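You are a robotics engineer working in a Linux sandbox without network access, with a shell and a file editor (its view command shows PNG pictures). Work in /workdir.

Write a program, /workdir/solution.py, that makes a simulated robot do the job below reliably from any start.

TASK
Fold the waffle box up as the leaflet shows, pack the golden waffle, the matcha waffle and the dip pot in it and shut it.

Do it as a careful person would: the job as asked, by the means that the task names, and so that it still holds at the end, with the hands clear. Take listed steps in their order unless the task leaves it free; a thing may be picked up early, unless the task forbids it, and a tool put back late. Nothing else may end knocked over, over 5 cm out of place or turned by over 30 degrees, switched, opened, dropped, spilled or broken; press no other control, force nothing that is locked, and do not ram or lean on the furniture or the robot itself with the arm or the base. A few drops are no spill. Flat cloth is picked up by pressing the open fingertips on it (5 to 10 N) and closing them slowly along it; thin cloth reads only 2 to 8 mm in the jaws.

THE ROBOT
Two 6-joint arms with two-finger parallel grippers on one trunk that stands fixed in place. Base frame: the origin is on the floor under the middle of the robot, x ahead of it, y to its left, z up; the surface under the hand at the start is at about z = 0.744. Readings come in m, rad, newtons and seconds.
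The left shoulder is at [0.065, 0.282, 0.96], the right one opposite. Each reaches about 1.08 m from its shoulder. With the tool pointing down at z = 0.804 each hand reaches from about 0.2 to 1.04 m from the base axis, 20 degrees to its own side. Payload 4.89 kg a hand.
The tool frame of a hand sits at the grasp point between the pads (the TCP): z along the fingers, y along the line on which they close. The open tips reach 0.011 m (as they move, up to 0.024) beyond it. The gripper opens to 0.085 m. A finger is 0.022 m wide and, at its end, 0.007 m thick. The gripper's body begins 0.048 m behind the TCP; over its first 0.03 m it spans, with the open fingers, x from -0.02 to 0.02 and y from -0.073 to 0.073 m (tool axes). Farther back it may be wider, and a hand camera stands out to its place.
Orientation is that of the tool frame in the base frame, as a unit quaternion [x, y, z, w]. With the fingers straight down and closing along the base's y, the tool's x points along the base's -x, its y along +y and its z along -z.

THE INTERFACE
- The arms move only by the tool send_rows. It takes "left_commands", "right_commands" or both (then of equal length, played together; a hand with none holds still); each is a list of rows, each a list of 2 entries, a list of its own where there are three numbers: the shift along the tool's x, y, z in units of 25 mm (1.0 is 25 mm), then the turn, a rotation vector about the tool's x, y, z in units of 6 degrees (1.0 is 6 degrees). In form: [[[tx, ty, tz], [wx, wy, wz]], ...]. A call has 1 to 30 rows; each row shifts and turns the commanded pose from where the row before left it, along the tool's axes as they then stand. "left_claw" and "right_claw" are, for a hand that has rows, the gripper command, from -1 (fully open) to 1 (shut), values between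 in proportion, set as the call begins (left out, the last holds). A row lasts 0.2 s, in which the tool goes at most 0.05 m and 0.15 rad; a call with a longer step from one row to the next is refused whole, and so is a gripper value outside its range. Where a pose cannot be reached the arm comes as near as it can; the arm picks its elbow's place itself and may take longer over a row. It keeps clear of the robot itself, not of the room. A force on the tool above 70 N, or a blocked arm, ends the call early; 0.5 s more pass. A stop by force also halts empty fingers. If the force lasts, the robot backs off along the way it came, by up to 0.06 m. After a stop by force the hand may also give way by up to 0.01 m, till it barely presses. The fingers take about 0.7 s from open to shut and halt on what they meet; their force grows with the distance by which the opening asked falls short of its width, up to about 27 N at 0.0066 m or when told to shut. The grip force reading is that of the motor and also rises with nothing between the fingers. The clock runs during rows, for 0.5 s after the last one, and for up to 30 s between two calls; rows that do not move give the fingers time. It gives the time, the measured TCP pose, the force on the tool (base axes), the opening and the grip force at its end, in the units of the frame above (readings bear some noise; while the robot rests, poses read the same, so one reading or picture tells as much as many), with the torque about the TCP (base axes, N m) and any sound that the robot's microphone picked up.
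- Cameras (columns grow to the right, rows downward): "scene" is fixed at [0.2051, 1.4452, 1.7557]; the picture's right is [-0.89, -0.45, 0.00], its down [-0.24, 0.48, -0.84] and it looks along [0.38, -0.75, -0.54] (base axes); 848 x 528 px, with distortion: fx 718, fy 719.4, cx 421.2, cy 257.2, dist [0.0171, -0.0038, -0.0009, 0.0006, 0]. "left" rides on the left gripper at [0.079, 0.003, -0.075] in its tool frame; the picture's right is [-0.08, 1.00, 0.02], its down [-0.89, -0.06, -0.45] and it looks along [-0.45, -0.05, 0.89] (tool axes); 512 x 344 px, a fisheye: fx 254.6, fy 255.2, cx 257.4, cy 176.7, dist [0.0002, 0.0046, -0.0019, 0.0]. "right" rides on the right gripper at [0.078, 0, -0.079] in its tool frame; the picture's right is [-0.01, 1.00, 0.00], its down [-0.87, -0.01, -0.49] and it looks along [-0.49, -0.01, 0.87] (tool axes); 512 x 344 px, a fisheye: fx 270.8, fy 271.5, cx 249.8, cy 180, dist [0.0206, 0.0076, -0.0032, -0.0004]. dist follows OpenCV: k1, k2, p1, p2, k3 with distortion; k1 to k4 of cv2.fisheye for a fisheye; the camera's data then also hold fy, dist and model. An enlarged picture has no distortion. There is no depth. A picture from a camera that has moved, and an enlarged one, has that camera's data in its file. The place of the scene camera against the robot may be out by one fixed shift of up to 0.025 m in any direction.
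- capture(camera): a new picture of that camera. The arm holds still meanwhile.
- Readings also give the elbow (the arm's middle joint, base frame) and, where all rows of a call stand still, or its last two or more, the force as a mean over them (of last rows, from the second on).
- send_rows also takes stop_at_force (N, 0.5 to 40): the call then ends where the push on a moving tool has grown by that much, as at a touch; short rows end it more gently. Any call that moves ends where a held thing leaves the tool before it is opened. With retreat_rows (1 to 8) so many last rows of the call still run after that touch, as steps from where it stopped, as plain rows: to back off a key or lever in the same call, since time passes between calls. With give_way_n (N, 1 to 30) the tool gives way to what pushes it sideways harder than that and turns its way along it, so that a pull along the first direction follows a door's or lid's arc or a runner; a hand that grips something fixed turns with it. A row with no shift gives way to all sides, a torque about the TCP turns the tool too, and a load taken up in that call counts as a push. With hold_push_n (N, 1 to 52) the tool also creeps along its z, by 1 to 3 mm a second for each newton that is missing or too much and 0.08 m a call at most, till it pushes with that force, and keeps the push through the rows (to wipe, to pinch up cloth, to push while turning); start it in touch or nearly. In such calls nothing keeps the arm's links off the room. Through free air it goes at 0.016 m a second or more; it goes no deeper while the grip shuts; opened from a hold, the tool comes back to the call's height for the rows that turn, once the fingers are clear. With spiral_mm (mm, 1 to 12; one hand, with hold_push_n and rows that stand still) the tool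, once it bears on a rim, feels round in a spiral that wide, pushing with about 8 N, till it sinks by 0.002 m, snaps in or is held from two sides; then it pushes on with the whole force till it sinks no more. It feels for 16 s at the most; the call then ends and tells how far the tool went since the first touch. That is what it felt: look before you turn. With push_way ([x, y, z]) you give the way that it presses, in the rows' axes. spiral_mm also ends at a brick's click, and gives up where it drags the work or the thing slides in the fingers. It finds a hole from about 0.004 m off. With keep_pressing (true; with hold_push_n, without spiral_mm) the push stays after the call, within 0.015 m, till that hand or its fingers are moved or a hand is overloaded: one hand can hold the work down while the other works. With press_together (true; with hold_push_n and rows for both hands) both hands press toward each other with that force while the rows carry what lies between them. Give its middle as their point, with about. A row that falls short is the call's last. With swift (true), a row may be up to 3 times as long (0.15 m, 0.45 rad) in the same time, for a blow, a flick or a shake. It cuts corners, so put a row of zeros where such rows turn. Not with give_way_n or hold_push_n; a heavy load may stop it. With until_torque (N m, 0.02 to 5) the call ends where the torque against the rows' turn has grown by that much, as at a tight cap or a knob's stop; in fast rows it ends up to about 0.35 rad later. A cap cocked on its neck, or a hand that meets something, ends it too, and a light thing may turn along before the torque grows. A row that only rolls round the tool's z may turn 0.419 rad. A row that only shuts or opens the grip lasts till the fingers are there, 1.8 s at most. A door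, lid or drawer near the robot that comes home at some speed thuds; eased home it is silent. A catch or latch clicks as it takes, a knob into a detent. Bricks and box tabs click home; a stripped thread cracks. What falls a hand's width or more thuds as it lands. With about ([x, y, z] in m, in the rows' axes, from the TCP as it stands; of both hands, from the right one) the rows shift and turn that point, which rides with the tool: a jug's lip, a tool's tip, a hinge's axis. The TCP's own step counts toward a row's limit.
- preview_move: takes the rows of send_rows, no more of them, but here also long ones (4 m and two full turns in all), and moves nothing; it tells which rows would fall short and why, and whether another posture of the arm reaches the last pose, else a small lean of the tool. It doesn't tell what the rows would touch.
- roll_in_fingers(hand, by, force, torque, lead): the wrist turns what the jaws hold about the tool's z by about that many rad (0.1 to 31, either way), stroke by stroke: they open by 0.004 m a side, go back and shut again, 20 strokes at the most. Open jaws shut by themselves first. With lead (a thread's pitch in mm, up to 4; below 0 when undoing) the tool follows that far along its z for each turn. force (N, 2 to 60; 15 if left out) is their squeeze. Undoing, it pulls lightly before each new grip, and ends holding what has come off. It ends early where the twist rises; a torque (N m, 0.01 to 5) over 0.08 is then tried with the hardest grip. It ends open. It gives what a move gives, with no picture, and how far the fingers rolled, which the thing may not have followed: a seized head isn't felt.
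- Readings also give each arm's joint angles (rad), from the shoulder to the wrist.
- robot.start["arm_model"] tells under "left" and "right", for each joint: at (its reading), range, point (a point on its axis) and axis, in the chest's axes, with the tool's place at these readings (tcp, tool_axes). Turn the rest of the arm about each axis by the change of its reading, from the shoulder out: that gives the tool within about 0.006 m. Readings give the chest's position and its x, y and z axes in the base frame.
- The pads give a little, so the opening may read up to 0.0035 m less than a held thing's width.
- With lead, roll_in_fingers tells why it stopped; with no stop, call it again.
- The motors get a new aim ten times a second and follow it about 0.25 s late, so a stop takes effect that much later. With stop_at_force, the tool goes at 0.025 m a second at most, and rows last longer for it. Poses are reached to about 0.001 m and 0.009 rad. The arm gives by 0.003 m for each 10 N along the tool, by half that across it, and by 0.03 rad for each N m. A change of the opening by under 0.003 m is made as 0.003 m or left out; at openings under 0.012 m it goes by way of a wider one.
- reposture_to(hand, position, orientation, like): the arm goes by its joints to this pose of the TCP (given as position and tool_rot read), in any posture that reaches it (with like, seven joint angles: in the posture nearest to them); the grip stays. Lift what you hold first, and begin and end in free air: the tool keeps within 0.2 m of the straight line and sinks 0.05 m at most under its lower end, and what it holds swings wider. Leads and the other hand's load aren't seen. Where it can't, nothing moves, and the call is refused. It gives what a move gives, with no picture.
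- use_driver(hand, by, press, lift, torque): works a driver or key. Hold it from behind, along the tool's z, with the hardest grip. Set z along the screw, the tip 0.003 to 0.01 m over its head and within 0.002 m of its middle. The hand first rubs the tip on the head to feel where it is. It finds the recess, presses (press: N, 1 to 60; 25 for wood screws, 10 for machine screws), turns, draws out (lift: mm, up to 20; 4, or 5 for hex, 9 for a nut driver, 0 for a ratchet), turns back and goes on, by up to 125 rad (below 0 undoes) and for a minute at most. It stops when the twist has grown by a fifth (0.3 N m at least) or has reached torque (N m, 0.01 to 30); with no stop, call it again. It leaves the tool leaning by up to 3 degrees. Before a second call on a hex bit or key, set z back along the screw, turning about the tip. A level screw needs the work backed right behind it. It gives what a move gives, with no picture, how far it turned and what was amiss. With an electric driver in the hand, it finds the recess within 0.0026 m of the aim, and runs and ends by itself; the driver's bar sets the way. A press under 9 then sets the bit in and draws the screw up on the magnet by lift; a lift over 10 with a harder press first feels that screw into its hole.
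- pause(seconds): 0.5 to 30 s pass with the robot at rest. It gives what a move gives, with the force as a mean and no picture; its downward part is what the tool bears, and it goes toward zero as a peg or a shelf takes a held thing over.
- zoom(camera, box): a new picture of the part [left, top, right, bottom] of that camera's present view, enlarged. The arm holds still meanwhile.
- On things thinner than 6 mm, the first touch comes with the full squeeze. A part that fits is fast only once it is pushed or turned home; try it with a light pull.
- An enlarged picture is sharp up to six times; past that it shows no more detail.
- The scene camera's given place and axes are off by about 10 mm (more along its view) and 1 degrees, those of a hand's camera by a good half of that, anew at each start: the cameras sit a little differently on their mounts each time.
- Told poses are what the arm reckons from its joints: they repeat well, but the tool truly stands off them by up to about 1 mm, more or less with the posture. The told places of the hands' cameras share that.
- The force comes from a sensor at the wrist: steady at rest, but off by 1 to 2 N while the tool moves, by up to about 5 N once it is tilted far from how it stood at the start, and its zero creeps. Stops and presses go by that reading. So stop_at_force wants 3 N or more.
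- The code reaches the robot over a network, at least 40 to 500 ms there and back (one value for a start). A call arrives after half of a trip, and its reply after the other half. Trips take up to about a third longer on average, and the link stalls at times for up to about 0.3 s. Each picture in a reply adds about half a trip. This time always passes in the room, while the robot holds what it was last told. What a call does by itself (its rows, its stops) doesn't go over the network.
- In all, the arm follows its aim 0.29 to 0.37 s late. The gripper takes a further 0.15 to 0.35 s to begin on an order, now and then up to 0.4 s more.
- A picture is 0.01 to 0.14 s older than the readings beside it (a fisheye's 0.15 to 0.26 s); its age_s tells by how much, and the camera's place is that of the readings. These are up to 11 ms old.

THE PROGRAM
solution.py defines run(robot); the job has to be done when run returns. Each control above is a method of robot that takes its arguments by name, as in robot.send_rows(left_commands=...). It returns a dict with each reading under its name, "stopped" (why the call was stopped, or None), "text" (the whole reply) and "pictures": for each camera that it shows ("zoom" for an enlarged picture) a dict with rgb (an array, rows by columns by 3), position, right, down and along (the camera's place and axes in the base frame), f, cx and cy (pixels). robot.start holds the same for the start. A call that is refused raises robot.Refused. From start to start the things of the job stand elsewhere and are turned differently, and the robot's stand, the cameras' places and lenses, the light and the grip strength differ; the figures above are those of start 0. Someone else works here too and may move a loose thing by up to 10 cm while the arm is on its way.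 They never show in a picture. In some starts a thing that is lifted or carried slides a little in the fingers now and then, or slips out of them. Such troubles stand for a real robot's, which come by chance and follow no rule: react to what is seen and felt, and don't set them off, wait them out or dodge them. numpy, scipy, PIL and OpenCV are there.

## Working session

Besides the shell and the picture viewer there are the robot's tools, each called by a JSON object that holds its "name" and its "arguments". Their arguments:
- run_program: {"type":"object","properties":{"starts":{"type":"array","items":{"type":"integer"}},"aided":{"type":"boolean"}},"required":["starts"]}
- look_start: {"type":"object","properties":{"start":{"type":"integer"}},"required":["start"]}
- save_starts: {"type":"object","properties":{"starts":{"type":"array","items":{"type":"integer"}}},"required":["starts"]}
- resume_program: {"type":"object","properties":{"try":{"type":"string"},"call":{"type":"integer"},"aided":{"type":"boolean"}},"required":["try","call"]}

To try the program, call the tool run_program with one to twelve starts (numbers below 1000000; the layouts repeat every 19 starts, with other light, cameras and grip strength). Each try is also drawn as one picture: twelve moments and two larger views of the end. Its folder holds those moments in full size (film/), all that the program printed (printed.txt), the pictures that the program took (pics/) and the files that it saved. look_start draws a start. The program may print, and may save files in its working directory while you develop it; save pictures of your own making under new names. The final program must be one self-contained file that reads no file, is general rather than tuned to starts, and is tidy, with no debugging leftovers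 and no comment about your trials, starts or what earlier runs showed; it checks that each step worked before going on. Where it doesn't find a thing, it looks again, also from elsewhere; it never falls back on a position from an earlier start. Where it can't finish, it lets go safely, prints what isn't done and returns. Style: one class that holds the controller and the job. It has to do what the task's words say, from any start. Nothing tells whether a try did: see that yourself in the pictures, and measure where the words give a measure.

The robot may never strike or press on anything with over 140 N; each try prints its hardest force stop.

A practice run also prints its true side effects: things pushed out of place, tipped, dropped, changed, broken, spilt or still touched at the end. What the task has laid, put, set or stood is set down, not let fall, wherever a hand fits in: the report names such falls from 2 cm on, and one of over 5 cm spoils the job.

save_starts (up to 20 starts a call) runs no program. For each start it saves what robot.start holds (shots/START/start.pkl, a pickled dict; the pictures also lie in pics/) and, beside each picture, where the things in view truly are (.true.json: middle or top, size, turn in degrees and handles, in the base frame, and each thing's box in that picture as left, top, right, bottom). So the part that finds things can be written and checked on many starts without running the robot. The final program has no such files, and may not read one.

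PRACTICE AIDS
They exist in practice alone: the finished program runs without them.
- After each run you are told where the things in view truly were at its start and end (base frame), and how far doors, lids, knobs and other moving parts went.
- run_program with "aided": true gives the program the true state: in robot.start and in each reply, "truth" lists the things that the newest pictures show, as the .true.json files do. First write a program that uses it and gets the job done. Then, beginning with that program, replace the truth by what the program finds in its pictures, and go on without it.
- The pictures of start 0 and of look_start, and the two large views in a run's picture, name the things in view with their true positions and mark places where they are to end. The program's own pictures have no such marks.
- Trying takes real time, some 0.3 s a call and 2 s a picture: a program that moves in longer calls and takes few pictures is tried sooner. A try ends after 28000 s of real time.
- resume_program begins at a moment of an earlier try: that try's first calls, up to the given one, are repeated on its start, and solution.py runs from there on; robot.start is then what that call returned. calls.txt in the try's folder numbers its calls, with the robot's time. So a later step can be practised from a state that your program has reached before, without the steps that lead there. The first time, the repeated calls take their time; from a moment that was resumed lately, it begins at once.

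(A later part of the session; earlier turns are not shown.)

```bash
cd /workdir && cat src/c_vision.py
```

```text
    # ------------------------------------------------------------------ seeing

    def view(self, camera, picture=None):
        """A picture with its camera's data and the arms' shapes."""
        picture = picture or self.robot.capture(camera=camera)['pictures'][camera]
        axes = np.column_stack([picture['right'], picture['down'], picture['along']])
        told = rigid(1000 * np.array(picture['position']), Rotation.from_matrix(axes).as_matrix())
        if camera in HANDS:
            self.lens[camera], self.mount[camera] = picture, inv(self.pose(camera)) @ told
        view = SimpleNamespace(camera=camera, lens=picture, told=told, eye=told @ self.trim[camera],
                               rgb=np.float32(picture['rgb']), arms=[self.shape(hand) for hand in HANDS])
        self.keep(view)  #dbg
        return view

    @staticmethod
    def in_sight(view, points):
        """Which points lie in the picture and not behind an arm."""
        height, width = view.lens['rgb'].shape[:2]
        pixels = project(view.lens, view.eye, points)
        rays = points - view.eye[:3, 3]
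        depth = norm(rays, axis=-1)
        rays = rays / depth[..., None]
        seen = (pixels > 4).all(-1) & (pixels < (width - 5, height - 5)).all(-1)
        seen &= rays @ view.eye[:3, 2] > cos(57)
        for arm in view.arms:
            for centre, radius in zip(arm.centres[0] - view.eye[:3, 3], arm.radii + 4):
                if norm(centre) > radius + 25:
                    along = rays @ centre
                    seen &= (along < np.sqrt(centre @ centre - radius ** 2)) | (along > depth + radius)
        return seen

    @staticmethod
    def card_depth(view, poses, points):
        """Where the ray to each point first meets card, as a multiple of the point's distance."""
        depth = np.full(points.shape[:-1], np.inf)
        for name, pose in poses.items():
            origin, rays = apply(inv(pose), view.eye[:3, 3]), (points - view.eye[:3, 3]) @ pose[:3, :3]
            t = (1.5 - origin[2]) / (rays[..., 2] + 1e-9)
            cells = np.clip(origin[:2] + rays[..., :2] * t[..., None] + 350.5, 0, 699).astype(int)
            met = PANELS[name].mask[cells[..., 1], cells[..., 0]] & (t > 0)
            depth = np.where(met, np.minimum(depth, t), depth)
        return depth

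    def look(self, hand, points, distance, unlike=()):
        """Take a picture from where the hand sees these points best, and unlike earlier views."""
        middle = (points.min(0) + points.max(0)) / 2
        eyes, slants = [], []
        for slant, bearing, roll in product((0, 15, 30, 45), range(0, 360, 30), range(0, 360, 30)):
            if slant or not bearing:
                facing = turn(turn(Z, bearing) @ Y, slant) @ turn(Z, roll) @ DOWN
                eyes.append(rigid(middle - facing[:, 2] * distance / cos(slant), facing @ turn(X, -10)))
                slants.append(slant)
        poses = np.array(eyes) @ inv(self.mount[hand])
        shape, other = arm_shape(hand, poses, OPEN), self.shape(OTHER[hand])
        gaps = self.clearance(shape, self.room_blocks() + self.card_blocks(), other)
        rolls = stances(hand, poses)[:, 6] - stances(hand, self.aim[hand][None])[0, 6]
        scores = {}
        for k in np.flatnonzero((gaps > 20) & (poses[:, 2, 2] < -0.55)):
            own = SimpleNamespace(centres=shape.centres[k:k + 1, :12], radii=shape.radii[:12])
            seen = self.in_sight(SimpleNamespace(lens=self.lens[hand], eye=eyes[k], arms=[own, other]), points)
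            novelty = min([1] + [norm(eyes[k][:3, :3] - view.eye[:3, :3]) / 3
                                 + norm(eyes[k][:3, 3] - view.eye[:3, 3]) / 700 for view in unlike])
            scores[k] = seen.mean() + 0.8 * novelty - (slants[k] / 80) ** 2 - abs(rolls[k]) / 3000
        if not scores:
            raise RuntimeError(f'the {hand} hand has nowhere to look from')
        self.travel(hand, poses[max(scores, key=scores.get)], OPEN)
        return self.view(hand)

    def table_grid(self, cell=4):
        x, y = np.meshgrid(np.arange(250, 1450, cell), np.arange(-950, 1000, cell))
        return np.dstack([x, y, np.full(x.shape, self.place[2])])

    def slopes(self, view, grid, channel, blur, faint=8):
        """The gradient of one colour over the table's plane, with strong edges levelled."""
        image = cv2.GaussianBlur(sample(view.rgb, project(view.lens, view.eye, grid))[..., channel], (0, 0), blur)
        slope = np.dstack(np.gradient(image)[::-1])
        seen = cv2.resize(np.float32(self.in_sight(view, grid[::3, ::3])), image.shape[::-1])
        return np.float32(slope / (norm(slope, axis=2, keepdims=True) + faint) * seen[..., None])

    @staticmethod
    def match_outline(slope, points, normals, yaw, cell=4):
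        """How well a bright shape with this outline and yaw fits at each cell of the grid."""
        rotation = turn(Z, yaw)[:2, :2]
        cells = np.round(points[:, :2] @ rotation.T / cell).astype(int)
        reach = abs(cells).max()
        kernel = np.zeros((2 * reach + 1, 2 * reach + 1, 2), np.float32)
        np.add.at(kernel, (cells[:, 1] + reach, cells[:, 0] + reach), -normals[:, :2] @ rotation.T)
        return sum(cv2.filter2D(slope[..., k], -1, kernel[..., k], borderType=cv2.BORDER_CONSTANT)
                   for k in (0, 1)) / len(points)

    def spot_blank(self, views):
        """The flat blank's rough place in the view that shows it best, or None."""
        grid = self.table_grid()
        points, normals = (np.concatenate([getattr(p, key) for p in PANELS.values()]) for key in ('rim', 'normals'))
        above = SimpleNamespace(eye=rigid(1e4 * Z))
        outer = np.isinf(self.card_depth(above, panel_poses(np.eye(4), {}), points + 5 * normals))
        best = 0.35, None
        for view in views:
            slope = self.slopes(view, grid, 0, 1.5)
            for yaw in range(0, 360, 3):
                fit = self.match_outline(slope, points[outer], normals[outer], yaw)
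                if fit.max() > best[0]:
                    best = fit.max(), np.r_[grid.reshape(-1, 3)[fit.argmax()], yaw]
        self.note('spot_blank', best)  #dbg
        return best[1]

    def card_edges(self, view, reach):
        """Points of the card's outline, and where the picture shows an edge within reach (pixels)."""
        poses = panel_poses(self.box, self.angles)
        points, outward, along = [], [], []
        for name, panel in PANELS.items():
            face = 1.5 * np.sign(apply(inv(poses[name]), view.eye[:3, 3])[2])
            points.append(apply(poses[name], panel.rim + face * Z))
            outward.append(panel.normals @ poses[name][:3, :3].T)
            along.append(np.cross(panel.normals, Z) @ poses[name][:3, :3].T)
        points, outward, along = map(np.concatenate, (points, outward, along))
        pixels = project(view.lens, view.eye, points)
        normals = unit(project(view.lens, view.eye, points + along) - pixels)[:, ::-1] * (1, -1)
        spread = ((project(view.lens, view.eye, points + outward) - pixels) * normals).sum(1)
        normals *= np.sign(spread)[:, None]
        usable = (abs(spread) > 0.15) & self.in_sight(view, points)
        for beyond in (3, 7):
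            usable &= np.isinf(self.card_depth(view, poses, points + beyond * outward))
        points, pixels, normals = points[usable], pixels[usable], normals[usable]
        if not usable.any():
            return points, pixels, normals, 0
        offsets = np.arange(-reach - 2, reach + 3)
        profile = sample(view.rgb, pixels[:, None] + normals[:, None] * offsets[:, None])[..., 0]
        drop = profile[:, :-2] - profile[:, 2:]
        peak = 1 + (drop[:, 1:-1] * (1 - 0.4 * abs(offsets[2:-2]) / reach)).argmax(1)
        before, at, after = (drop[np.arange(len(peak)), peak + k] for k in (-1, 0, 1))
        found = (at > 22) & (at >= before) & (at >= after)
        shift = offsets[1 + peak] + 0.5 * (after - before) / np.maximum(2 * at - before - after, 1e-3)
        pixels = pixels + normals * shift[:, None]
        return apply(inv(self.box), points[found]), pixels[found], normals[found], usable.sum()

    def fit_box(self, views, reaches=(8, 4, 2), calibrate=False):
        """Fit the box's place to its outline, and if asked the table's height and the cameras' poses.

        Returns the share of the outline that lies where it should.
        """
        free = [0, 1, 2, 3] if calibrate else [0, 1, 3]
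        cameras = HANDS if calibrate else ()

        def misses(values):
            self.place[free] = values[:len(free)]
            trims = values[len(free):].reshape(-1, 6)
            for camera, trim in zip(cameras, trims):
                self.trim[camera] = rigid(trim[:3], Rotation.from_rotvec(trim[3:] / 500).as_matrix())
            parts = []
            for view, (points, pixels, normals, _) in zip(views, edges):
                view.eye = view.told @ self.trim[view.camera]
                parts.append(((project(view.lens, view.eye, apply(self.box, points)) - pixels) * normals).sum(1))
            return np.concatenate(parts + [trims.ravel() / 8])

        values = np.r_[self.place[free], np.zeros(6 * len(cameras))]
        for reach in reaches:
            edges = [self.card_edges(view, reach) for view in views]
            count = sum(len(edge[0]) for edge in edges)
            if count < 25:
                return 0
            values = least_squares(misses, values, loss='cauchy', f_scale=reach / 4, max_nfev=25).x
            left = misses(values)[:count]
        share = (abs(left) < 1.3).sum() / sum(edge[3] for edge in edges)
        self.note('fit_box share %.2f n %d rms %.2f' % (share, count, np.median(abs(left)) * 1.48), self.place, self.box_error())  #dbg
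        return share

    def card_points(self, names=PANELS):
        poses = panel_poses(self.box, self.angles)
        return np.concatenate([apply(poses[name], PANELS[name].corners) for name in names])

    def find_table(self, views):
        """The corner where the table's front edge meets the counter on the right."""
        grid = self.table_grid()
        above = SimpleNamespace(eye=rigid(self.place[:3] + 1e4 * Z))
        card = np.isfinite(self.card_depth(above, panel_poses(self.box, self.angles), grid))
        bare = cv2.dilate(np.uint8(card), np.ones((11, 11))) == 0
        slopes = np.array([self.slopes(view, grid, 0, 1.2, 2) * bare[..., None] for view in views])
        cells = grid[..., :2] - self.place[:2]

        def strongest(across, near, far, start, end, signed):
            along = across[::-1] * (-1, 1)
            offsets, lengths = cells @ across, cells @ along
            inside = (offsets > near) & (offsets < far) & (lengths > start) & (lengths < end)
            steps = slopes[:, inside] @ across
            votes = ((steps if signed else abs(steps)) - abs(slopes[:, inside] @ along)).sum(0)
            sums = np.convolve(np.bincount(np.int32(offsets[inside] - near), votes), np.hanning(21), 'same')
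            return sums.max(), near + sums.argmax()

        (_, front), yaw = max((strongest(vec(cos(yaw), sin(yaw)), -380, -30, -650, 550, False), yaw)
                              for yaw in np.arange(-45, 80, 0.5))
        _, end = strongest(vec(sin(yaw), -cos(yaw)), 300, 1100, front, front + 400, True)
        self.corner = np.r_[self.place[:3] + turn(Z, yaw) @ vec(front, -end, 0), yaw]

    def find_leaflet(self, views):
        """Fit the leaning white sheet to the views, beginning with its lower edge on the table."""
        grid = self.table_grid()
        slope = sum(self.slopes(view, grid, 2, 1.5) for view in views)
        across = np.outer(np.linspace(-0.48, 0.48, 40) * LEAFLET_WIDTH, Y)
        up = turn(Y, -LEAFLET_SLOPE) @ X
        rising = np.outer(np.linspace(0.03, 0.97, 20) * LEAFLET_LENGTH, up)
        border = np.concatenate([across, rising + Y * LEAFLET_WIDTH / 2, rising - Y * LEAFLET_WIDTH / 2])
        outward = np.repeat([-up, Y, -Y], (40, 20, 20), 0)

        def best_of(places):
            poses = np.array([level(place) for place in places])
            inner, outer = ((border + gap * outward) @ poses[:, :3, :3].transpose(0, 2, 1) + poses[:, None, :3, 3]
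                            for gap in (-5, 5))
            total = 0
            for view in views:
                white, beside = (sample(view.rgb, project(view.lens, view.eye, points))[..., 2]
                                 for points in (inner, outer))
                total += (np.clip(white - beside, -20, 110) * self.in_sight(view, inner)).sum(1)
            return places[np.argmax(total)]

        behind = apply(inv(level(self.corner)), grid)[..., 0] > 250
        behind &= norm(grid - apply(self.box, 60 * Y), axis=2) > 175
        places = []
        for yaw in self.corner[3] + np.arange(-60, 61, 3):
            fit = self.match_outline(slope, across, np.tile(-X, (40, 1)), yaw) * behind
            middle = grid.reshape(-1, 3)[fit.argmax()]
            places += [np.r_[middle + turn(Z, yaw) @ Y * shift, yaw] for shift in range(-160, 161, 8)]
        place = best_of(places)
        for size in (6, 3, 1.5):
            place = best_of([place + size * vec(x, y, 0, yaw / 4) for x, y, yaw in product(range(-2, 3), repeat=3)])
        self.leaflet = place

    def spot_food(self, view, name, lift=0):
        """Find a food by its colour and shape, lying this high above the table. Tells if it was seen."""
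        pot, cell = name == 'dip pot', 1.25
        x, y = np.meshgrid(np.arange(-10, 700, cell), np.arange(0, 1200, cell))
        grid = apply(level(self.corner), np.dstack([x, y, 0 * x]))
        grid[..., 2] = self.place[2] + lift + (POT_HEIGHT if pot else WAFFLE_RIM)
        rough = grid[::6, ::6]
        eye, rays = apply(inv(self.leaflet_sheet()), view.eye[:3, 3]), apply(inv(self.leaflet_sheet()), rough)
        crossing = eye + (rays - eye) * eye[2] / (eye[2] - rays[..., 2:])
        hidden = (rays[..., 2] < 30) & (abs(crossing) < vec(LEAFLET_LENGTH, LEAFLET_WIDTH, 1) / 2 + 4).all(2)
        bare = self.in_sight(view, rough) & ~hidden
        bare &= np.isinf(self.card_depth(view, panel_poses(self.box, self.angles), rough))
        if bare.sum() < 50:
            return False
        colours = np.log(sample(view.rgb, project(view.lens, view.eye, grid)) + 4)
        red, green, blue = np.moveaxis(colours - np.median(colours[::6, ::6][bare], 0), 2, 0)
        mask = {'golden waffle': (green - blue > 0.48) & (red - green > 0.08) & (red > -0.5),
                'matcha waffle': (green - blue > 0.35) & (red - green < 0.0) & (green > -0.7),
                'dip pot': (blue > 0.5) & (red - blue < 0.25)}[name]
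        in_frame = self.in_sight(SimpleNamespace(lens=view.lens, eye=view.eye, arms=[]), rough) & ~hidden
        mask = np.uint8(mask) * cv2.resize(np.uint8(in_frame), mask.shape[::-1])
        found = []
        for contour in cv2.findContours(cv2.medianBlur(mask, 3), cv2.RETR_EXTERNAL, cv2.CHAIN_APPROX_NONE)[0]:
            middle, sides, yaw = cv2.minAreaRect(contour)
            length, width = cell * (max(sides) + 0.3), cell * (min(sides) + 0.3)
            filled = cv2.contourArea(cv2.convexHull(contour)) * cell ** 2 / (length * width)
            if pot:
                likely = 36 < width < 60 and length < 1.12 * width and 0.68 < filled < 0.86
                length = width = (length + width) / 2
            else:
                likely = 86 < length < 125 and 1.7 < length / width < 2.45 and filled > 0.8
            if likely:
                place = np.r_[apply(level(self.corner), vec(cell * middle[0] - 10, cell * middle[1], 0))[:2],
                              self.place[2] + lift, self.corner[3] + yaw + 90 * (sides[1] > sides[0])]
                found.append((filled, place, vec(length, width, POT_HEIGHT if pot else WAFFLE_HEIGHT)))
        if found:
            _, place, size = max(found, key=lambda entry: entry[0])
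            self.foods[name] = SimpleNamespace(place=place, size=size)
        self.mask = mask  #dbg
        return bool(found)

    def survey(self):
        """Find the blank, the table and the leaflet, and true up the hand cameras on the blank."""
        views = [self.view(hand) for hand in HANDS]
        place = self.spot_blank(views)
        self.move({hand: [rigid(Z * max(0, REST_HEIGHT - aim[2, 3])) @ aim] for hand, aim in self.aim.items()})
        if place is None:
            place = self.spot_blank([self.view('scene')])
        for y in (300, 0, 600):
            if place is None:
                place = self.spot_blank([self.look('left', vec((780, y, TABLE_GUESS)), 430)])
        if place is None:
            raise RuntimeError('the blank is not in sight')
        self.place = place
        for distance, hand in ((420, 'left'), (420, 'right'), (250, 'right'), (250, 'left')):
            self.park(OTHER[hand])
            own = []
            for _ in range(3):
                own.append(self.look(hand, self.card_points(), distance, own))
            views += own
            self.fit_box(views, (12, 8, 5, 3, 2), calibrate=True)
            if distance > 400:
                views.append(self.view(OTHER[hand]))
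                self.find_table(views)
                self.find_leaflet(views)
                self.note('room', self.corner, self.leaflet)  #dbg
        return views
```

```bash
cd /workdir && cat dev/base.py && echo ------- && cat dev/e1.py
```

```text
import numpy as np, cv2, time
from scipy.spatial.transform import Rotation as Rot
np.set_printoptions(suppress=True, linewidth=200, precision=1)
HANDS=('left','right')
def turn(axis,deg):
    a=np.eye(3)['xyz'.index(axis)] if isinstance(axis,str) else np.asarray(axis,float)/np.linalg.norm(axis)
    return Rot.from_rotvec(a*np.radians(deg)).as_matrix()
DOWN=np.diag([-1.,1,-1])
def tiplen(w): return np.sqrt(57.5**2-(w/2-5.7)**2)-33
def V(*a): return np.array(a,float)
def project(p,X):
    d=np.asarray(X,float)-p['position']*1e3; x=d@p['right']; y=d@p['down']; z=d@p['along']
    m=p.get('model'); k=p.get('dist')
    if m=='fisheye':
        r=np.hypot(x,y)+1e-12; t=np.arctan2(r,z); t2=t*t
        s=t*(1+t2*(k[0]+t2*(k[1]+t2*(k[2]+t2*k[3]))))/r
        u,v=x*s,y*s
    else:
        u,v=x/z,y/z
    return np.stack([p['f']*u+p['cx'],p.get('fy',p['f'])*v+p['cy']],-1)
def arm(h,p,R,w=40):
    """reach margin, q6, spheres"""
    m=-1. if h=='left' else 1.; M=V(1,m,1)
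    p=p*M; x,y,z=(R*M[:,None]).T
    B=V(60,-420,960); P6=p-242*z; v=P6-B; rho=np.hypot(v[0],v[1])
    q1=np.arctan2(v[1],v[0])-np.arcsin(134/rho); d=V(np.cos(q1),np.sin(q1),0); n=V(-d[1],d[0],0)
    a=np.cross(z,n); a/=np.linalg.norm(a)
    W2=P6-100*a; W1=W2-127*n; r=(W1-B)@d; hgt=W1[2]-960; D=np.hypot(r,hgt)
    el=np.arctan2(hgt,r)+np.arccos(np.clip((425**2+D*D-392**2)/(2*425*D),-1,1))
    E=B+425*(np.cos(el)*d+V(0,0,np.sin(el)))+7*n
    q6=np.degrees(np.arctan2(np.cross(-a,x)@z,-a@x))
    S=[]
    def cap(A,C,rad,k): S.extend(np.r_[A+(C-A)*t,rad] for t in np.linspace(0,1,k))
    cap(E,W1,42,14); cap(W1-20*n,W2,42,7); cap(W2-10*a,P6+10*a,42,6); cap(P6-20*z,p-130*z,41,7); cap(B+138*n,E+131*n,58,9)
    T=lambda a,b,c:p+a*x+b*y+c*z
    cap(T(0,-17,-80),T(0,17,-80),29,2); cap(T(-40,0,-112),T(-40,0,-95),21,2); cap(T(82,0,-99),T(82,0,-99),20,1); cap(T(55,0,-112),T(55,0,-112),12,1); cap(T(0,0,-112),T(0,0,-112),39,1)
    t=tiplen(w)
    for g in (-1,1):
        cap(T(0,g*(w/2+4),t-8),T(0,g*(w/2+6),t-36),12,3); cap(T(0,g*(w/2+20),t-51),T(0,g*(53+w*.08),t-90),17,3)
    S=np.array(S); S[:,1]*=m
    return 816.8-D,q6,S
def gap(A,B): return (np.linalg.norm(A[:,None,:3]-B[None,:,:3],axis=2)-A[:,None,3]-B[None,:,3]).min()
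class Base:
    def __init__(s,robot):
        s.robot=robot; s.r=robot.start; s.cmd={h:s.meas(h) for h in HANDS}
        s.o=np.zeros(3); s.A=np.eye(3); s.scene=None
    def meas(s,h):
        return np.array(s.r[h+'_position'])*1e3, Rot.from_quat(s.r[h+'_tool_rot']).as_matrix()
    def frame(s,x,y,z,yaw):
        s.o=V(x,y,z); s.A=turn('z',yaw)
    def truthframe(s):
        b=[t for t in s.r['truth'] if t['name']=='waffle box'][0]
        s.frame(b['centre'][0]*1e3,b['centre'][1]*1e3,(b['centre'][2]*1e3-1.5+b['foot_top_z'][0]*1e3)/2,b['yaw'])
    def W(s,p,R,off=(0,0,24.2)):
        Rw=s.A@R
        return s.o+s.A@np.asarray(p,float)-Rw@np.asarray(off,float), Rw
    def loc(s,h,off=(0,0,24.2),pose=None):
        p,R=pose or s.meas(h); return (p+R@np.asarray(off,float)-s.o)@s.A
    def go(s,paths,step=40,rstep=8,grip={},resync=(),wait=0,**kw):
        """paths: hand -> list of world poses"""
        for h in resync: s.cmd[h]=s.meas(h)
        n=max(len(v) for v in paths.values()); seq={h:[s.cmd[h]] for h in paths}
        for i in range(n):
            tg={h:v[min(i,len(v)-1)] for h,v in paths.items()}
            d={h:(tg[h][0]-seq[h][-1][0],Rot.from_matrix(seq[h][-1][1].T@tg[h][1]).as_rotvec()) for h in paths}
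            m=int(np.ceil(max(max(np.linalg.norm(a)/step,np.degrees(np.linalg.norm(b))/rstep,1e-6) for a,b in d.values())))
            for h in paths:
                p,R=seq[h][-1]
                seq[h]+=[(p+d[h][0]*k/m,R@Rot.from_rotvec(d[h][1]*k/m).as_matrix()) for k in range(1,m+1)]
        for h in paths: seq[h]+=[seq[h][-1]]*wait
        N=len(next(iter(seq.values())))-1
        ms=[]
        for k in range(N+1):
            A={h:arm(h,*(seq[h][k] if h in seq else s.meas(h)),grip.get(h,s.r[h+'_gripper_width']*1e3)) for h in HANDS}
            ms.append((min(A[h][0] for h in seq),gap(A['left'][2],A['right'][2]),175-max(abs(A[h][1]) for h in seq)))
        ms=np.min(ms,0)
        if ms.min()<10: print('   !! reach,gap,q6 margins',ms)
        for a in range(0,N,30):
            args=dict(kw)
            for h,q in seq.items():
                q=q[a:a+31]
                args[h+'_commands']=[[((p1-p0)@R0/25).tolist(),(np.degrees(Rot.from_matrix(R0.T@R1).as_rotvec())/6).tolist()] for (p0,R0),(p1,R1) in zip(q,q[1:])]
                if h in grip and a==0: args[h+'_claw']=float(np.clip(1-grip[h]/42.5,-1,1))
                s.cmd[h]=q[-1]
            s.r=s.robot.send_rows(**args)
            ex=[l for l in s.r['text'].split('\n') if not l.startswith(('left_','right_','chest','time_s','stops so')) and 'joints allow' not in l]
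            if ex: print('   >>',[e[:150] for e in ex])
            if 'short by' in s.r['text'] or 'limit' in str(s.r['stopped']): raise RuntimeError('short')
            if s.r['stopped'] or 'hold_push_n' in kw:
                for h in paths: s.cmd[h]=s.meas(h)
                if s.r['stopped']: break
        return s.r['stopped']
    def angles(s,r=None):
        r=r or s.r; o=[]
        for t in r.get('truth',[]):
            if 'now' in t and abs(t['now'])>0.5: o.append(''.join(w[0] for w in t['name'].split()[2:]).upper()+'=%g'%t['now'])
            if t['name']=='waffle box': o.append('box%s y%g t%g'%((np.array(t['centre'])*1e3-s.o)@s.A,t['yaw'],t['tilt']))
        return ' '.join(o)
    def log(s,tag,h,off=(0,0,24.2)):
        e=np.degrees(Rot.from_matrix(s.meas(h)[1]@s.cmd[h][1].T).as_rotvec())@s.A
        print(f"{s.r['time_s']:.0f} {tag} {h[0]} at",s.loc(h,off),'err',s.loc(h,off)-s.loc(h,off,s.cmd[h]),'F',np.array(s.r[h+'_ft_force'])@s.A,'w%.1f'%(s.r[h+'_gripper_width']*1e3),s.angles())
    def shot(s,c=(0,0,30),size=170):
        if s.scene is None:
            s.scene=s.robot.start.get('pictures',{}).get('scene') or s.robot.capture(camera='scene')['pictures']['scene']
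        X=s.o+s.A@V(*c); u,v=project(s.scene,X); k=s.scene['f']*size/np.linalg.norm(X-s.scene['position']*1e3)
        r=s.robot.zoom(camera='scene',box=[int(max(0,u-k*1.3)),int(max(0,v-k*.81)),int(min(848,u+k*1.3)),int(min(528,v+k*.81))])
        print('   shot',s.angles(r)); return r
_f=open('log.txt','w')
_print=print
def print(*a): _print(*a,file=_f,flush=True)
class Job(Base):
    def force(s,h): return np.array(s.r[h+'_ft_force'])@s.A
    def nudge(s,h,d,**kw):
        p,R=s.cmd[h]; return s.go({h:[(p+s.A@V(*d),R)]},**kw)
    def press(s,h,p,R,N=40,bias=(0,0)):
        s.go({h:[s.W(V(p[0],p[1],20),R)]})
        q=s.meas(h)[0]-V(60,420 if h=='left' else -420,0); q[2]=0; q=q@s.A/np.linalg.norm(q)
        z=3+11*abs(R[2,0])+7*abs(R[2,1])
        s.go({h:[s.W(V(*p,z),R),s.W(V(*p,z-N/2.2)-q*N/2.2*.18,R)]},step=4,wait=1)
        for i in range(0 if 'dry' in s.r else 2):
            f=s.force(h)-V(*bias,N)
            s.nudge(h,f*V(.3,.3,.45),wait=1)
        s.log('press',h)
    def fold(s,h,hinge,u,L,top,R0,hold=0,pre=4.5,tilt=6,w=45,r1=42):
        u=V(*u,0); H=V(*hinge,1.5)
        R=turn(np.cross(V(0,0,1),u),tilt)@R0
        off=(0,np.sign(u@R[:,1])*w/2,tiplen(w))
        H=H+s.engage(h,V(*hinge,0)+u*L,u,R,w,4)
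        def arc(a,r):
            t=np.radians(a); return s.W(H+u*(r*np.cos(t)+1.5*np.sin(t))+V(0,0,r*np.sin(t)-(1 if a<90 else 1.5)*np.cos(t)),R,off)
        s.go({h:[arc(a,L-pre) for a in np.linspace(0,20,5)]},wait=2); s.log('a20',h,off)
        s.go({h:[arc(a,np.interp(a,[80,105],[L-pre,r1])) for a in np.linspace(30,top,13)]},wait=2)
        s.log('top',h,off); s.off=off; s.H=H
        if hold: s.r=s.robot.pause(seconds=hold); s.log('held',h,off)
        return arc
    def release(s,h,up=90):
        p,R=s.meas(h); R=s.cmd[h][1]
        s.go({h:[(p+V(0,0,3),R)]},step=8)
        s.nudge(h,(0,0,up),wait=1)
        if np.linalg.norm(s.meas(h)[0]-s.cmd[h][0])>2.5: s.cmd[h]=s.meas(h)
    def corner(s,R,n): return V(-11*np.sign(n@R[:,0]),-7*np.sign(n@R[:,1]),24.2)
    def on(s,p,n,R): return s.W(p+n*(11*abs(n@R[:,0])+7*abs(n@R[:,1])),R)
    def depth(s,h,n):
        R=s.A.T@s.meas(h)[1]; return s.loc(h)-R[:,0]*11*np.clip(n@R[:,0]*20,-1,1)-R[:,1]*7*np.clip(n@R[:,1]*20,-1,1)
    def crease(s,h,H,u,R,a0,top,hold=12,r=42):
        Z=V(0,0,1)
        def at(a):
            t=np.radians(a); n=u*np.sin(t)-Z*np.cos(t); return s.on(H+r*(u*np.cos(t)+Z*np.sin(t))+1.5*n,n,R)
        def ang():
            t=np.radians(top); q=s.depth(h,u*np.sin(t)-Z*np.cos(t))-H; return np.degrees(np.arctan2(q[2],q@u)+1.5/r)
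        s.go({h:[at(a) for a in np.linspace(a0,top,9)]},wait=2); aim=top
        for i in range(7):
            a=ang(); s.log('est %.1f'%a,h)
            if a>top-1.5: break
            aim+=min(top-a,5); s.go({h:[at(aim)]},wait=1)
        for t in (2,3,hold-5):
            s.r=s.robot.pause(seconds=t); a=ang(); s.log('held %.1f'%a,h)
            if a>top+.7: aim-=(a-top); s.go({h:[at(aim)]})
        s.go({h:[at(a) for a in np.linspace(top,70,7)]},wait=1); s.log('rel',h)
    def ear(s,h,sx,sy,R0,top=148,hold=6,r=45):
        def at(a,gap=0,z=None):
            t=np.radians(a); e=V(-sx*np.sin(t),sy*np.cos(t),0); n=V(sx*np.cos(t),sy*np.sin(t),0)
            R=turn(np.cross(V(0,0,1),n),15)@R0
            return s.on(V(sx*91.5,sy*73.3,z or np.interp(a,[0,90],[15,25]))+e*r+n*(1.5+gap),n,R)
        s.go({h:[at(-30,15,85),at(-30,15)]},grip={h:0})
        s.go({h:[at(a) for a in range(-30,46,15)]},wait=1); s.log('ear45',h)
        s.go({h:[at(a) for a in range(60,91,15)]},wait=1); s.log('ear90',h)
        s.go({h:[at(a) for a in np.linspace(100,top,5)]},wait=1); s.log('eartop',h)
        s.robot.pause(seconds=hold)
        s.go({h:[at(a) for a in [130,110,90,70]]+[at(70,0,85)]}); s.log('earrel',h)
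    def engage(s,h,E,u,R,w,push=3.5):
        """pad against the edge point E (z=0) whose outward direction is u; returns felt - nominal"""
        off=(0,np.sign(u@R[:,1])*w/2,tiplen(w)); Z=V(0,0,1)
        s.go({h:[s.W(E+u*6+Z*70,R,off),s.W(E+u*6+Z*8,R,off)]},grip={h:w})
        s.go({h:[s.W(E+u*6-Z*2.5,R,off)]},step=4,wait=2); s.log('table',h,off)
        z=s.loc(h,off)[2]
        if s.force(h)[2]<2: z=.8; s.go({h:[s.W(E+u*6+Z*1,R,off)]})
        s.go({h:[s.W(E+u*4+Z*(z-1),R,off),s.W(E-u*push+Z*(z-1),R,off)]},step=3,wait=2); s.log('edge',h,off)
        return u*((s.loc(h,off)-E)@u)+Z*(min(z,-.6)-.7)
-------
L,R='left','right'
RF=turn('z',-90)@DOWN; RFR=turn('z',90)@DOWN
def part1(s):
    RH=turn('x',40)@RFR
    s.go({R:[s.W((0,-30,90),RH)],L:[s.W((-160,50,90),RF)]},grip={L:40,R:0})
    s.press(R,(0,-30),RH)
    for sx in (-1,1):
        arc=s.fold(L,(sx*91.5,40),(sx,0),52,120,RF)
        s.go({L:[arc(a,44) for a in [105,90,75,60,45]]+[s.W((sx*140,40,70),RF)]})
        s.go({L:[s.cmd[L]]*3+[s.W((sx*140,40,30),RF)]},grip={L:0})
        s.crease(L,s.H,V(sx,0,0),RF,60,150)
        s.go({L:[s.W((sx*110,40,90),RF),s.W((-100,110,90),RF) if sx>0 else s.W((100,50,90),RF)]})
    for sx in (-1,1): s.ear(L,sx,1,RF)
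    s.release(R)
    RH=turn('z',-80)@turn('x',40)@RFR
    s.go({R:[s.W((0,-20,90),RH)]})
    s.press(R,(-10,-20),RH)
    s.ear(L,1,-1,turn('z',-130)@DOWN)
    s.go({L:[s.W((100,110,110),RF)]})
    s.release(R)
    LH=turn('x',-30)@RF
    s.go({R:[s.W((-100,-120,100),RFR)],L:[s.W((0,40,100),LH)]})
    s.press(L,(0,40),LH)
    s.ear(R,-1,-1,RFR)
    s.go({R:[s.W((0,-160,100),DOWN)]},grip={R:40})
    s.shot()
```

```bash
cd /workdir && cat dev/e2.py && echo ------- && cat dev/r_close.py && echo ------- && cat dev/x4.py && cat last.sh
```

```text
L,R='left','right'
RF=turn('z',-90)@DOWN; RFR=turn('z',90)@DOWN
d=lambda x:V(0,-np.cos(np.radians(x)),np.sin(np.radians(x)))
def chain(a,th,r,b=None):
    b=th/2 if b is None else b
    return V(0,-76.5,1.5)+53.1*d(a)+6.7*d(a+b)+r*d(a+th)+1.5*d(a+th-90)
def front(s,h):
    def A(p,tilt,w=45): return s.W(p,turn('x',tilt)@DOWN,(0,-w/2,tiplen(w)))
    def C(a,th,tilt,r=40): return s.W(chain(a,th,r,th*.45),turn('x',tilt)@RFR,(-11*np.clip((180-tilt-a-th)/12,-1,1),0,24.2))
    off=(0,-22.5,tiplen(45))
    e=s.engage(h,V(0,-187.7,0),V(0,-1,0),turn('x',6)@DOWN,45); print(e)
    s.go({h:[A(V(0,y,z)+e,t) for y,z,t in [(-184,6,14),(-183,12,24),(-181,19,36),(-178,25,48),(-172,29,55),(-160,32,55)]]+[A(chain(a,t,33),55) for a,t in [(25,28),(45,28),(60,30),(72,30)]]},wait=1); s.log('c2',h,off)
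    if 'FW' not in s.angles() and 'dry' not in s.r: return
    s.go({h:[A((0,-130,55),55),A((0,-165,45),55),A((0,-205,45),55)]})
    def C(a,th,tilt,r=40): return s.W(chain(a,th,r,th*.45),turn('x',tilt)@RFR,(-11,0,24.2))
    def D(a,th,tilt,r): return s.W(chain(a,th,r,th*.45),turn('x',tilt)@RFR,(11,0,24.2))
    s.go({h:[s.W((0,-200,50),turn('x',50)@RFR),C(20,15,50)]},grip={h:0},wait=1); s.log('rel',h)
    s.go({h:[C(33,18,50,45),C(50,24,42,45),C(62,32,34,45),C(70,42,26,45)]},wait=1); s.log('b1',h)
    s.go({h:[C(76,57,18,45),C(81,75,10,45)]},wait=1); s.log('b2',h)
    s.go({h:[C(84,92,4,45)]},wait=1); s.log('b3',h)
    s.shot((0,-70,40),110)
    for a,t,r in ((85,105,24),(86,120,25),(86,135,26),(87,150,27),(88,165,28),(88,175,30)):
        s.go({h:[D(a,t,4,r)]},step=5,wait=1); s.log('c%d'%t,h)
        if s.force(h)[2]>35: break
    s.shot((0,-70,40),110)
    s.robot.pause(seconds=8)
    s.go({h:[D(86,130,4,25),C(84,92,4),C(70,75,15),C(50,65,30),C(40,50,40),s.W((0,-170,80),turn('x',45)@RFR)]},wait=1); s.log('back',h)
    s.shot((0,-70,40),110)
def straddle(s,h):
    def A(p,tilt,w): return s.W(p,turn('x',tilt)@DOWN,(0,-w/2,tiplen(w)))
    s.go({h:[A((0,-170,60),50,45),A((0,-150,35),50,45)]},grip={h:45})
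    off=(0,-22.5,tiplen(45))
    s.go({h:[A((0,-105,35),50,45),A((0,-92,40),50,45),A((0,-79,42),50,45)]},step=10,wait=1); s.log('s1',h,off)
    s.go({h:[A((0,-79,42),30,45)]},wait=1); s.log('s2',h,off)
    s.go({h:[A((0,-79,42),15,45)]},wait=1); s.log('s3',h,off)
    s.shot((0,-70,40),110)
    for z,t,w in ((38,10,37),(32,5,28),(25,0,19),(20,0,12)):
        s.go({h:[A((0,-78.5,z),t,w)]},grip={h:w},wait=4); s.log('p%d'%w,h,(0,-w/2,tiplen(w)))
        if s.force(h)[2]>30: return
    s.shot((0,-70,40),110)
    s.go({h:[A((0,-78,20),0,9.7)]},grip={h:0},wait=4); s.log('pinch',h)
    s.go({h:[A((0,-78,20),0,9.7)]},grip={h:s.r[h+'_gripper_width']*1e3+20},wait=4); s.log('open',h)
    s.nudge(h,(0,0,90)); s.log('up',h)
    s.shot((0,-70,40),110)
-------
def run(robot):
    s=Job(robot); s.truthframe(); w=75
    RH=turn('x',45)@RFR
    e=lambda a:V(0,np.cos(np.radians(a)),np.sin(np.radians(a)))
    def D(l,q,r=28): return s.on(V(0,76.2,54.7)+142.9*e(90+l)+r*e(90+l+q)+1.5*e(l+q),e(l+q),RH)
    def S(l,b=12,bw=90):
        f=np.radians(90-l); t=np.degrees(f+np.arcsin(b*np.cos(f)/w))
        T=turn('x',bw-90); H=V(0,76.5,1.5)
        return s.W(H+T@(V(0,78.3,56.2-b)-H),T@turn('x',-t)@DOWN,(0,w/2,tiplen(w)))
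    s.go({L:[s.W((0,90,130),turn('x',-45)@RF),s.W((0,170,130),turn('x',-50)@RF),s.W((0,220,130),turn('x',-50)@RF)]},wait=1); s.log('away',L)
    s.go({L:[s.W((0,220,110),turn('x',-55)@DOWN)]},grip={L:w},wait=2); s.log('open',L)
    s.shot((0,50,60),200)
    s.truthframe()
    def U(b,l,t,r=70): return s.W(V(0,76.5,1.5)+53.2*e(b)+r*e(b+l)+1.5*e(b+l-90),turn('x',-t)@DOWN,(0,-w/2-7,tiplen(w)))
    s.go({L:[U(45,15,62),U(60,25,60),U(80,30,58)]},wait=1); s.log('u',L)
    s.go({L:[S(45),S(55)]},wait=1); s.log('s55',L)
    s.shot((0,0,60),160)
    s.nudge(R,(0,0,12),wait=2); s.cmd[R]=s.meas(R); s.log('rup',R)
    s.go({R:[s.W((0,-120,72),RH),s.W((0,-120,125),RH)]}); s.log('round',R)
    s.truthframe()
    s.go({L:[S(68)]},wait=1); s.log('b',L)
    s.shot((0,0,60),160)
    s.truthframe()
    s.go({R:[D(68,q) for q in (40,55,70,90,108)],L:[S(68)]},wait=1); s.log('tuck',R); s.log('',L)
    s.go({R:[D(l,108) for l in (72,76)],L:[S(l) for l in (72,76)]},wait=1); s.log('in',R); s.log('in',L)
    s.go({R:[s.W((0,-100,75),RH),s.W((0,-170,170),RH)]},wait=1); s.log('back',R)
    s.go({L:[S(l) for l in (80,85,90)]},wait=1); s.log('dn',L)
    s.go({L:[S(94)]},wait=1); s.log('dn',L)
    s.r=robot.pause(seconds=20); s.log('held',L)
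    for d in [(0,3,5),(0,3,5),(0,60,130)]:
        s.nudge(L,d,wait=1); s.log('up',L)
    s.nudge(R,(-150,0,0))
    for i in range(3): s.r=robot.pause(seconds=10); s.log('free',L)
    s.shot((0,0,60),160)
-------
def trial(s):
    s.survey(); s.park('right'); C=level(s.corner)
    for y,z in ((560,200),(520,380),(480,600),(380,520)):
        best=None
        for x in (-100,0,100):
          for up in (Z,-Z,X,-X):
            e=apply(C,vec(x,y,z)); a=unit(apply(C,vec(x,40,260))-e); r=unit(np.cross(a,C[:3,:3]@up))
            P=rigid(e,np.column_stack([r,np.cross(a,r),a]))@inv(s.mount['left'])
            g=s.clearance(arm_shape('left',P,85),s.room_blocks(),s.shape('right'))[0]
            if P[2,2]<-.15 and g>60 and (best is None or g>best[0]): best=g,P
        if best: s.travel('left',best[1]); s.view('left'); s.note('shelf view',y,z,best[0])
#!/bin/bash
# usage: last.sh [grep-pattern] [run prefix]
cd /workdir; n=${2:-$(ls runs | sort -V | tail -1 | cut -d_ -f1)_}
for d in $(ls -d runs/${n}* | sort -V); do echo "== $d"; grep -v '^[0-9]* view ' $d/log.txt | grep -E "${1:-.}" | sed 's/  */ /g; s/\[ /[/g; s/ \]/]/g' | cut -c1-220; done
```

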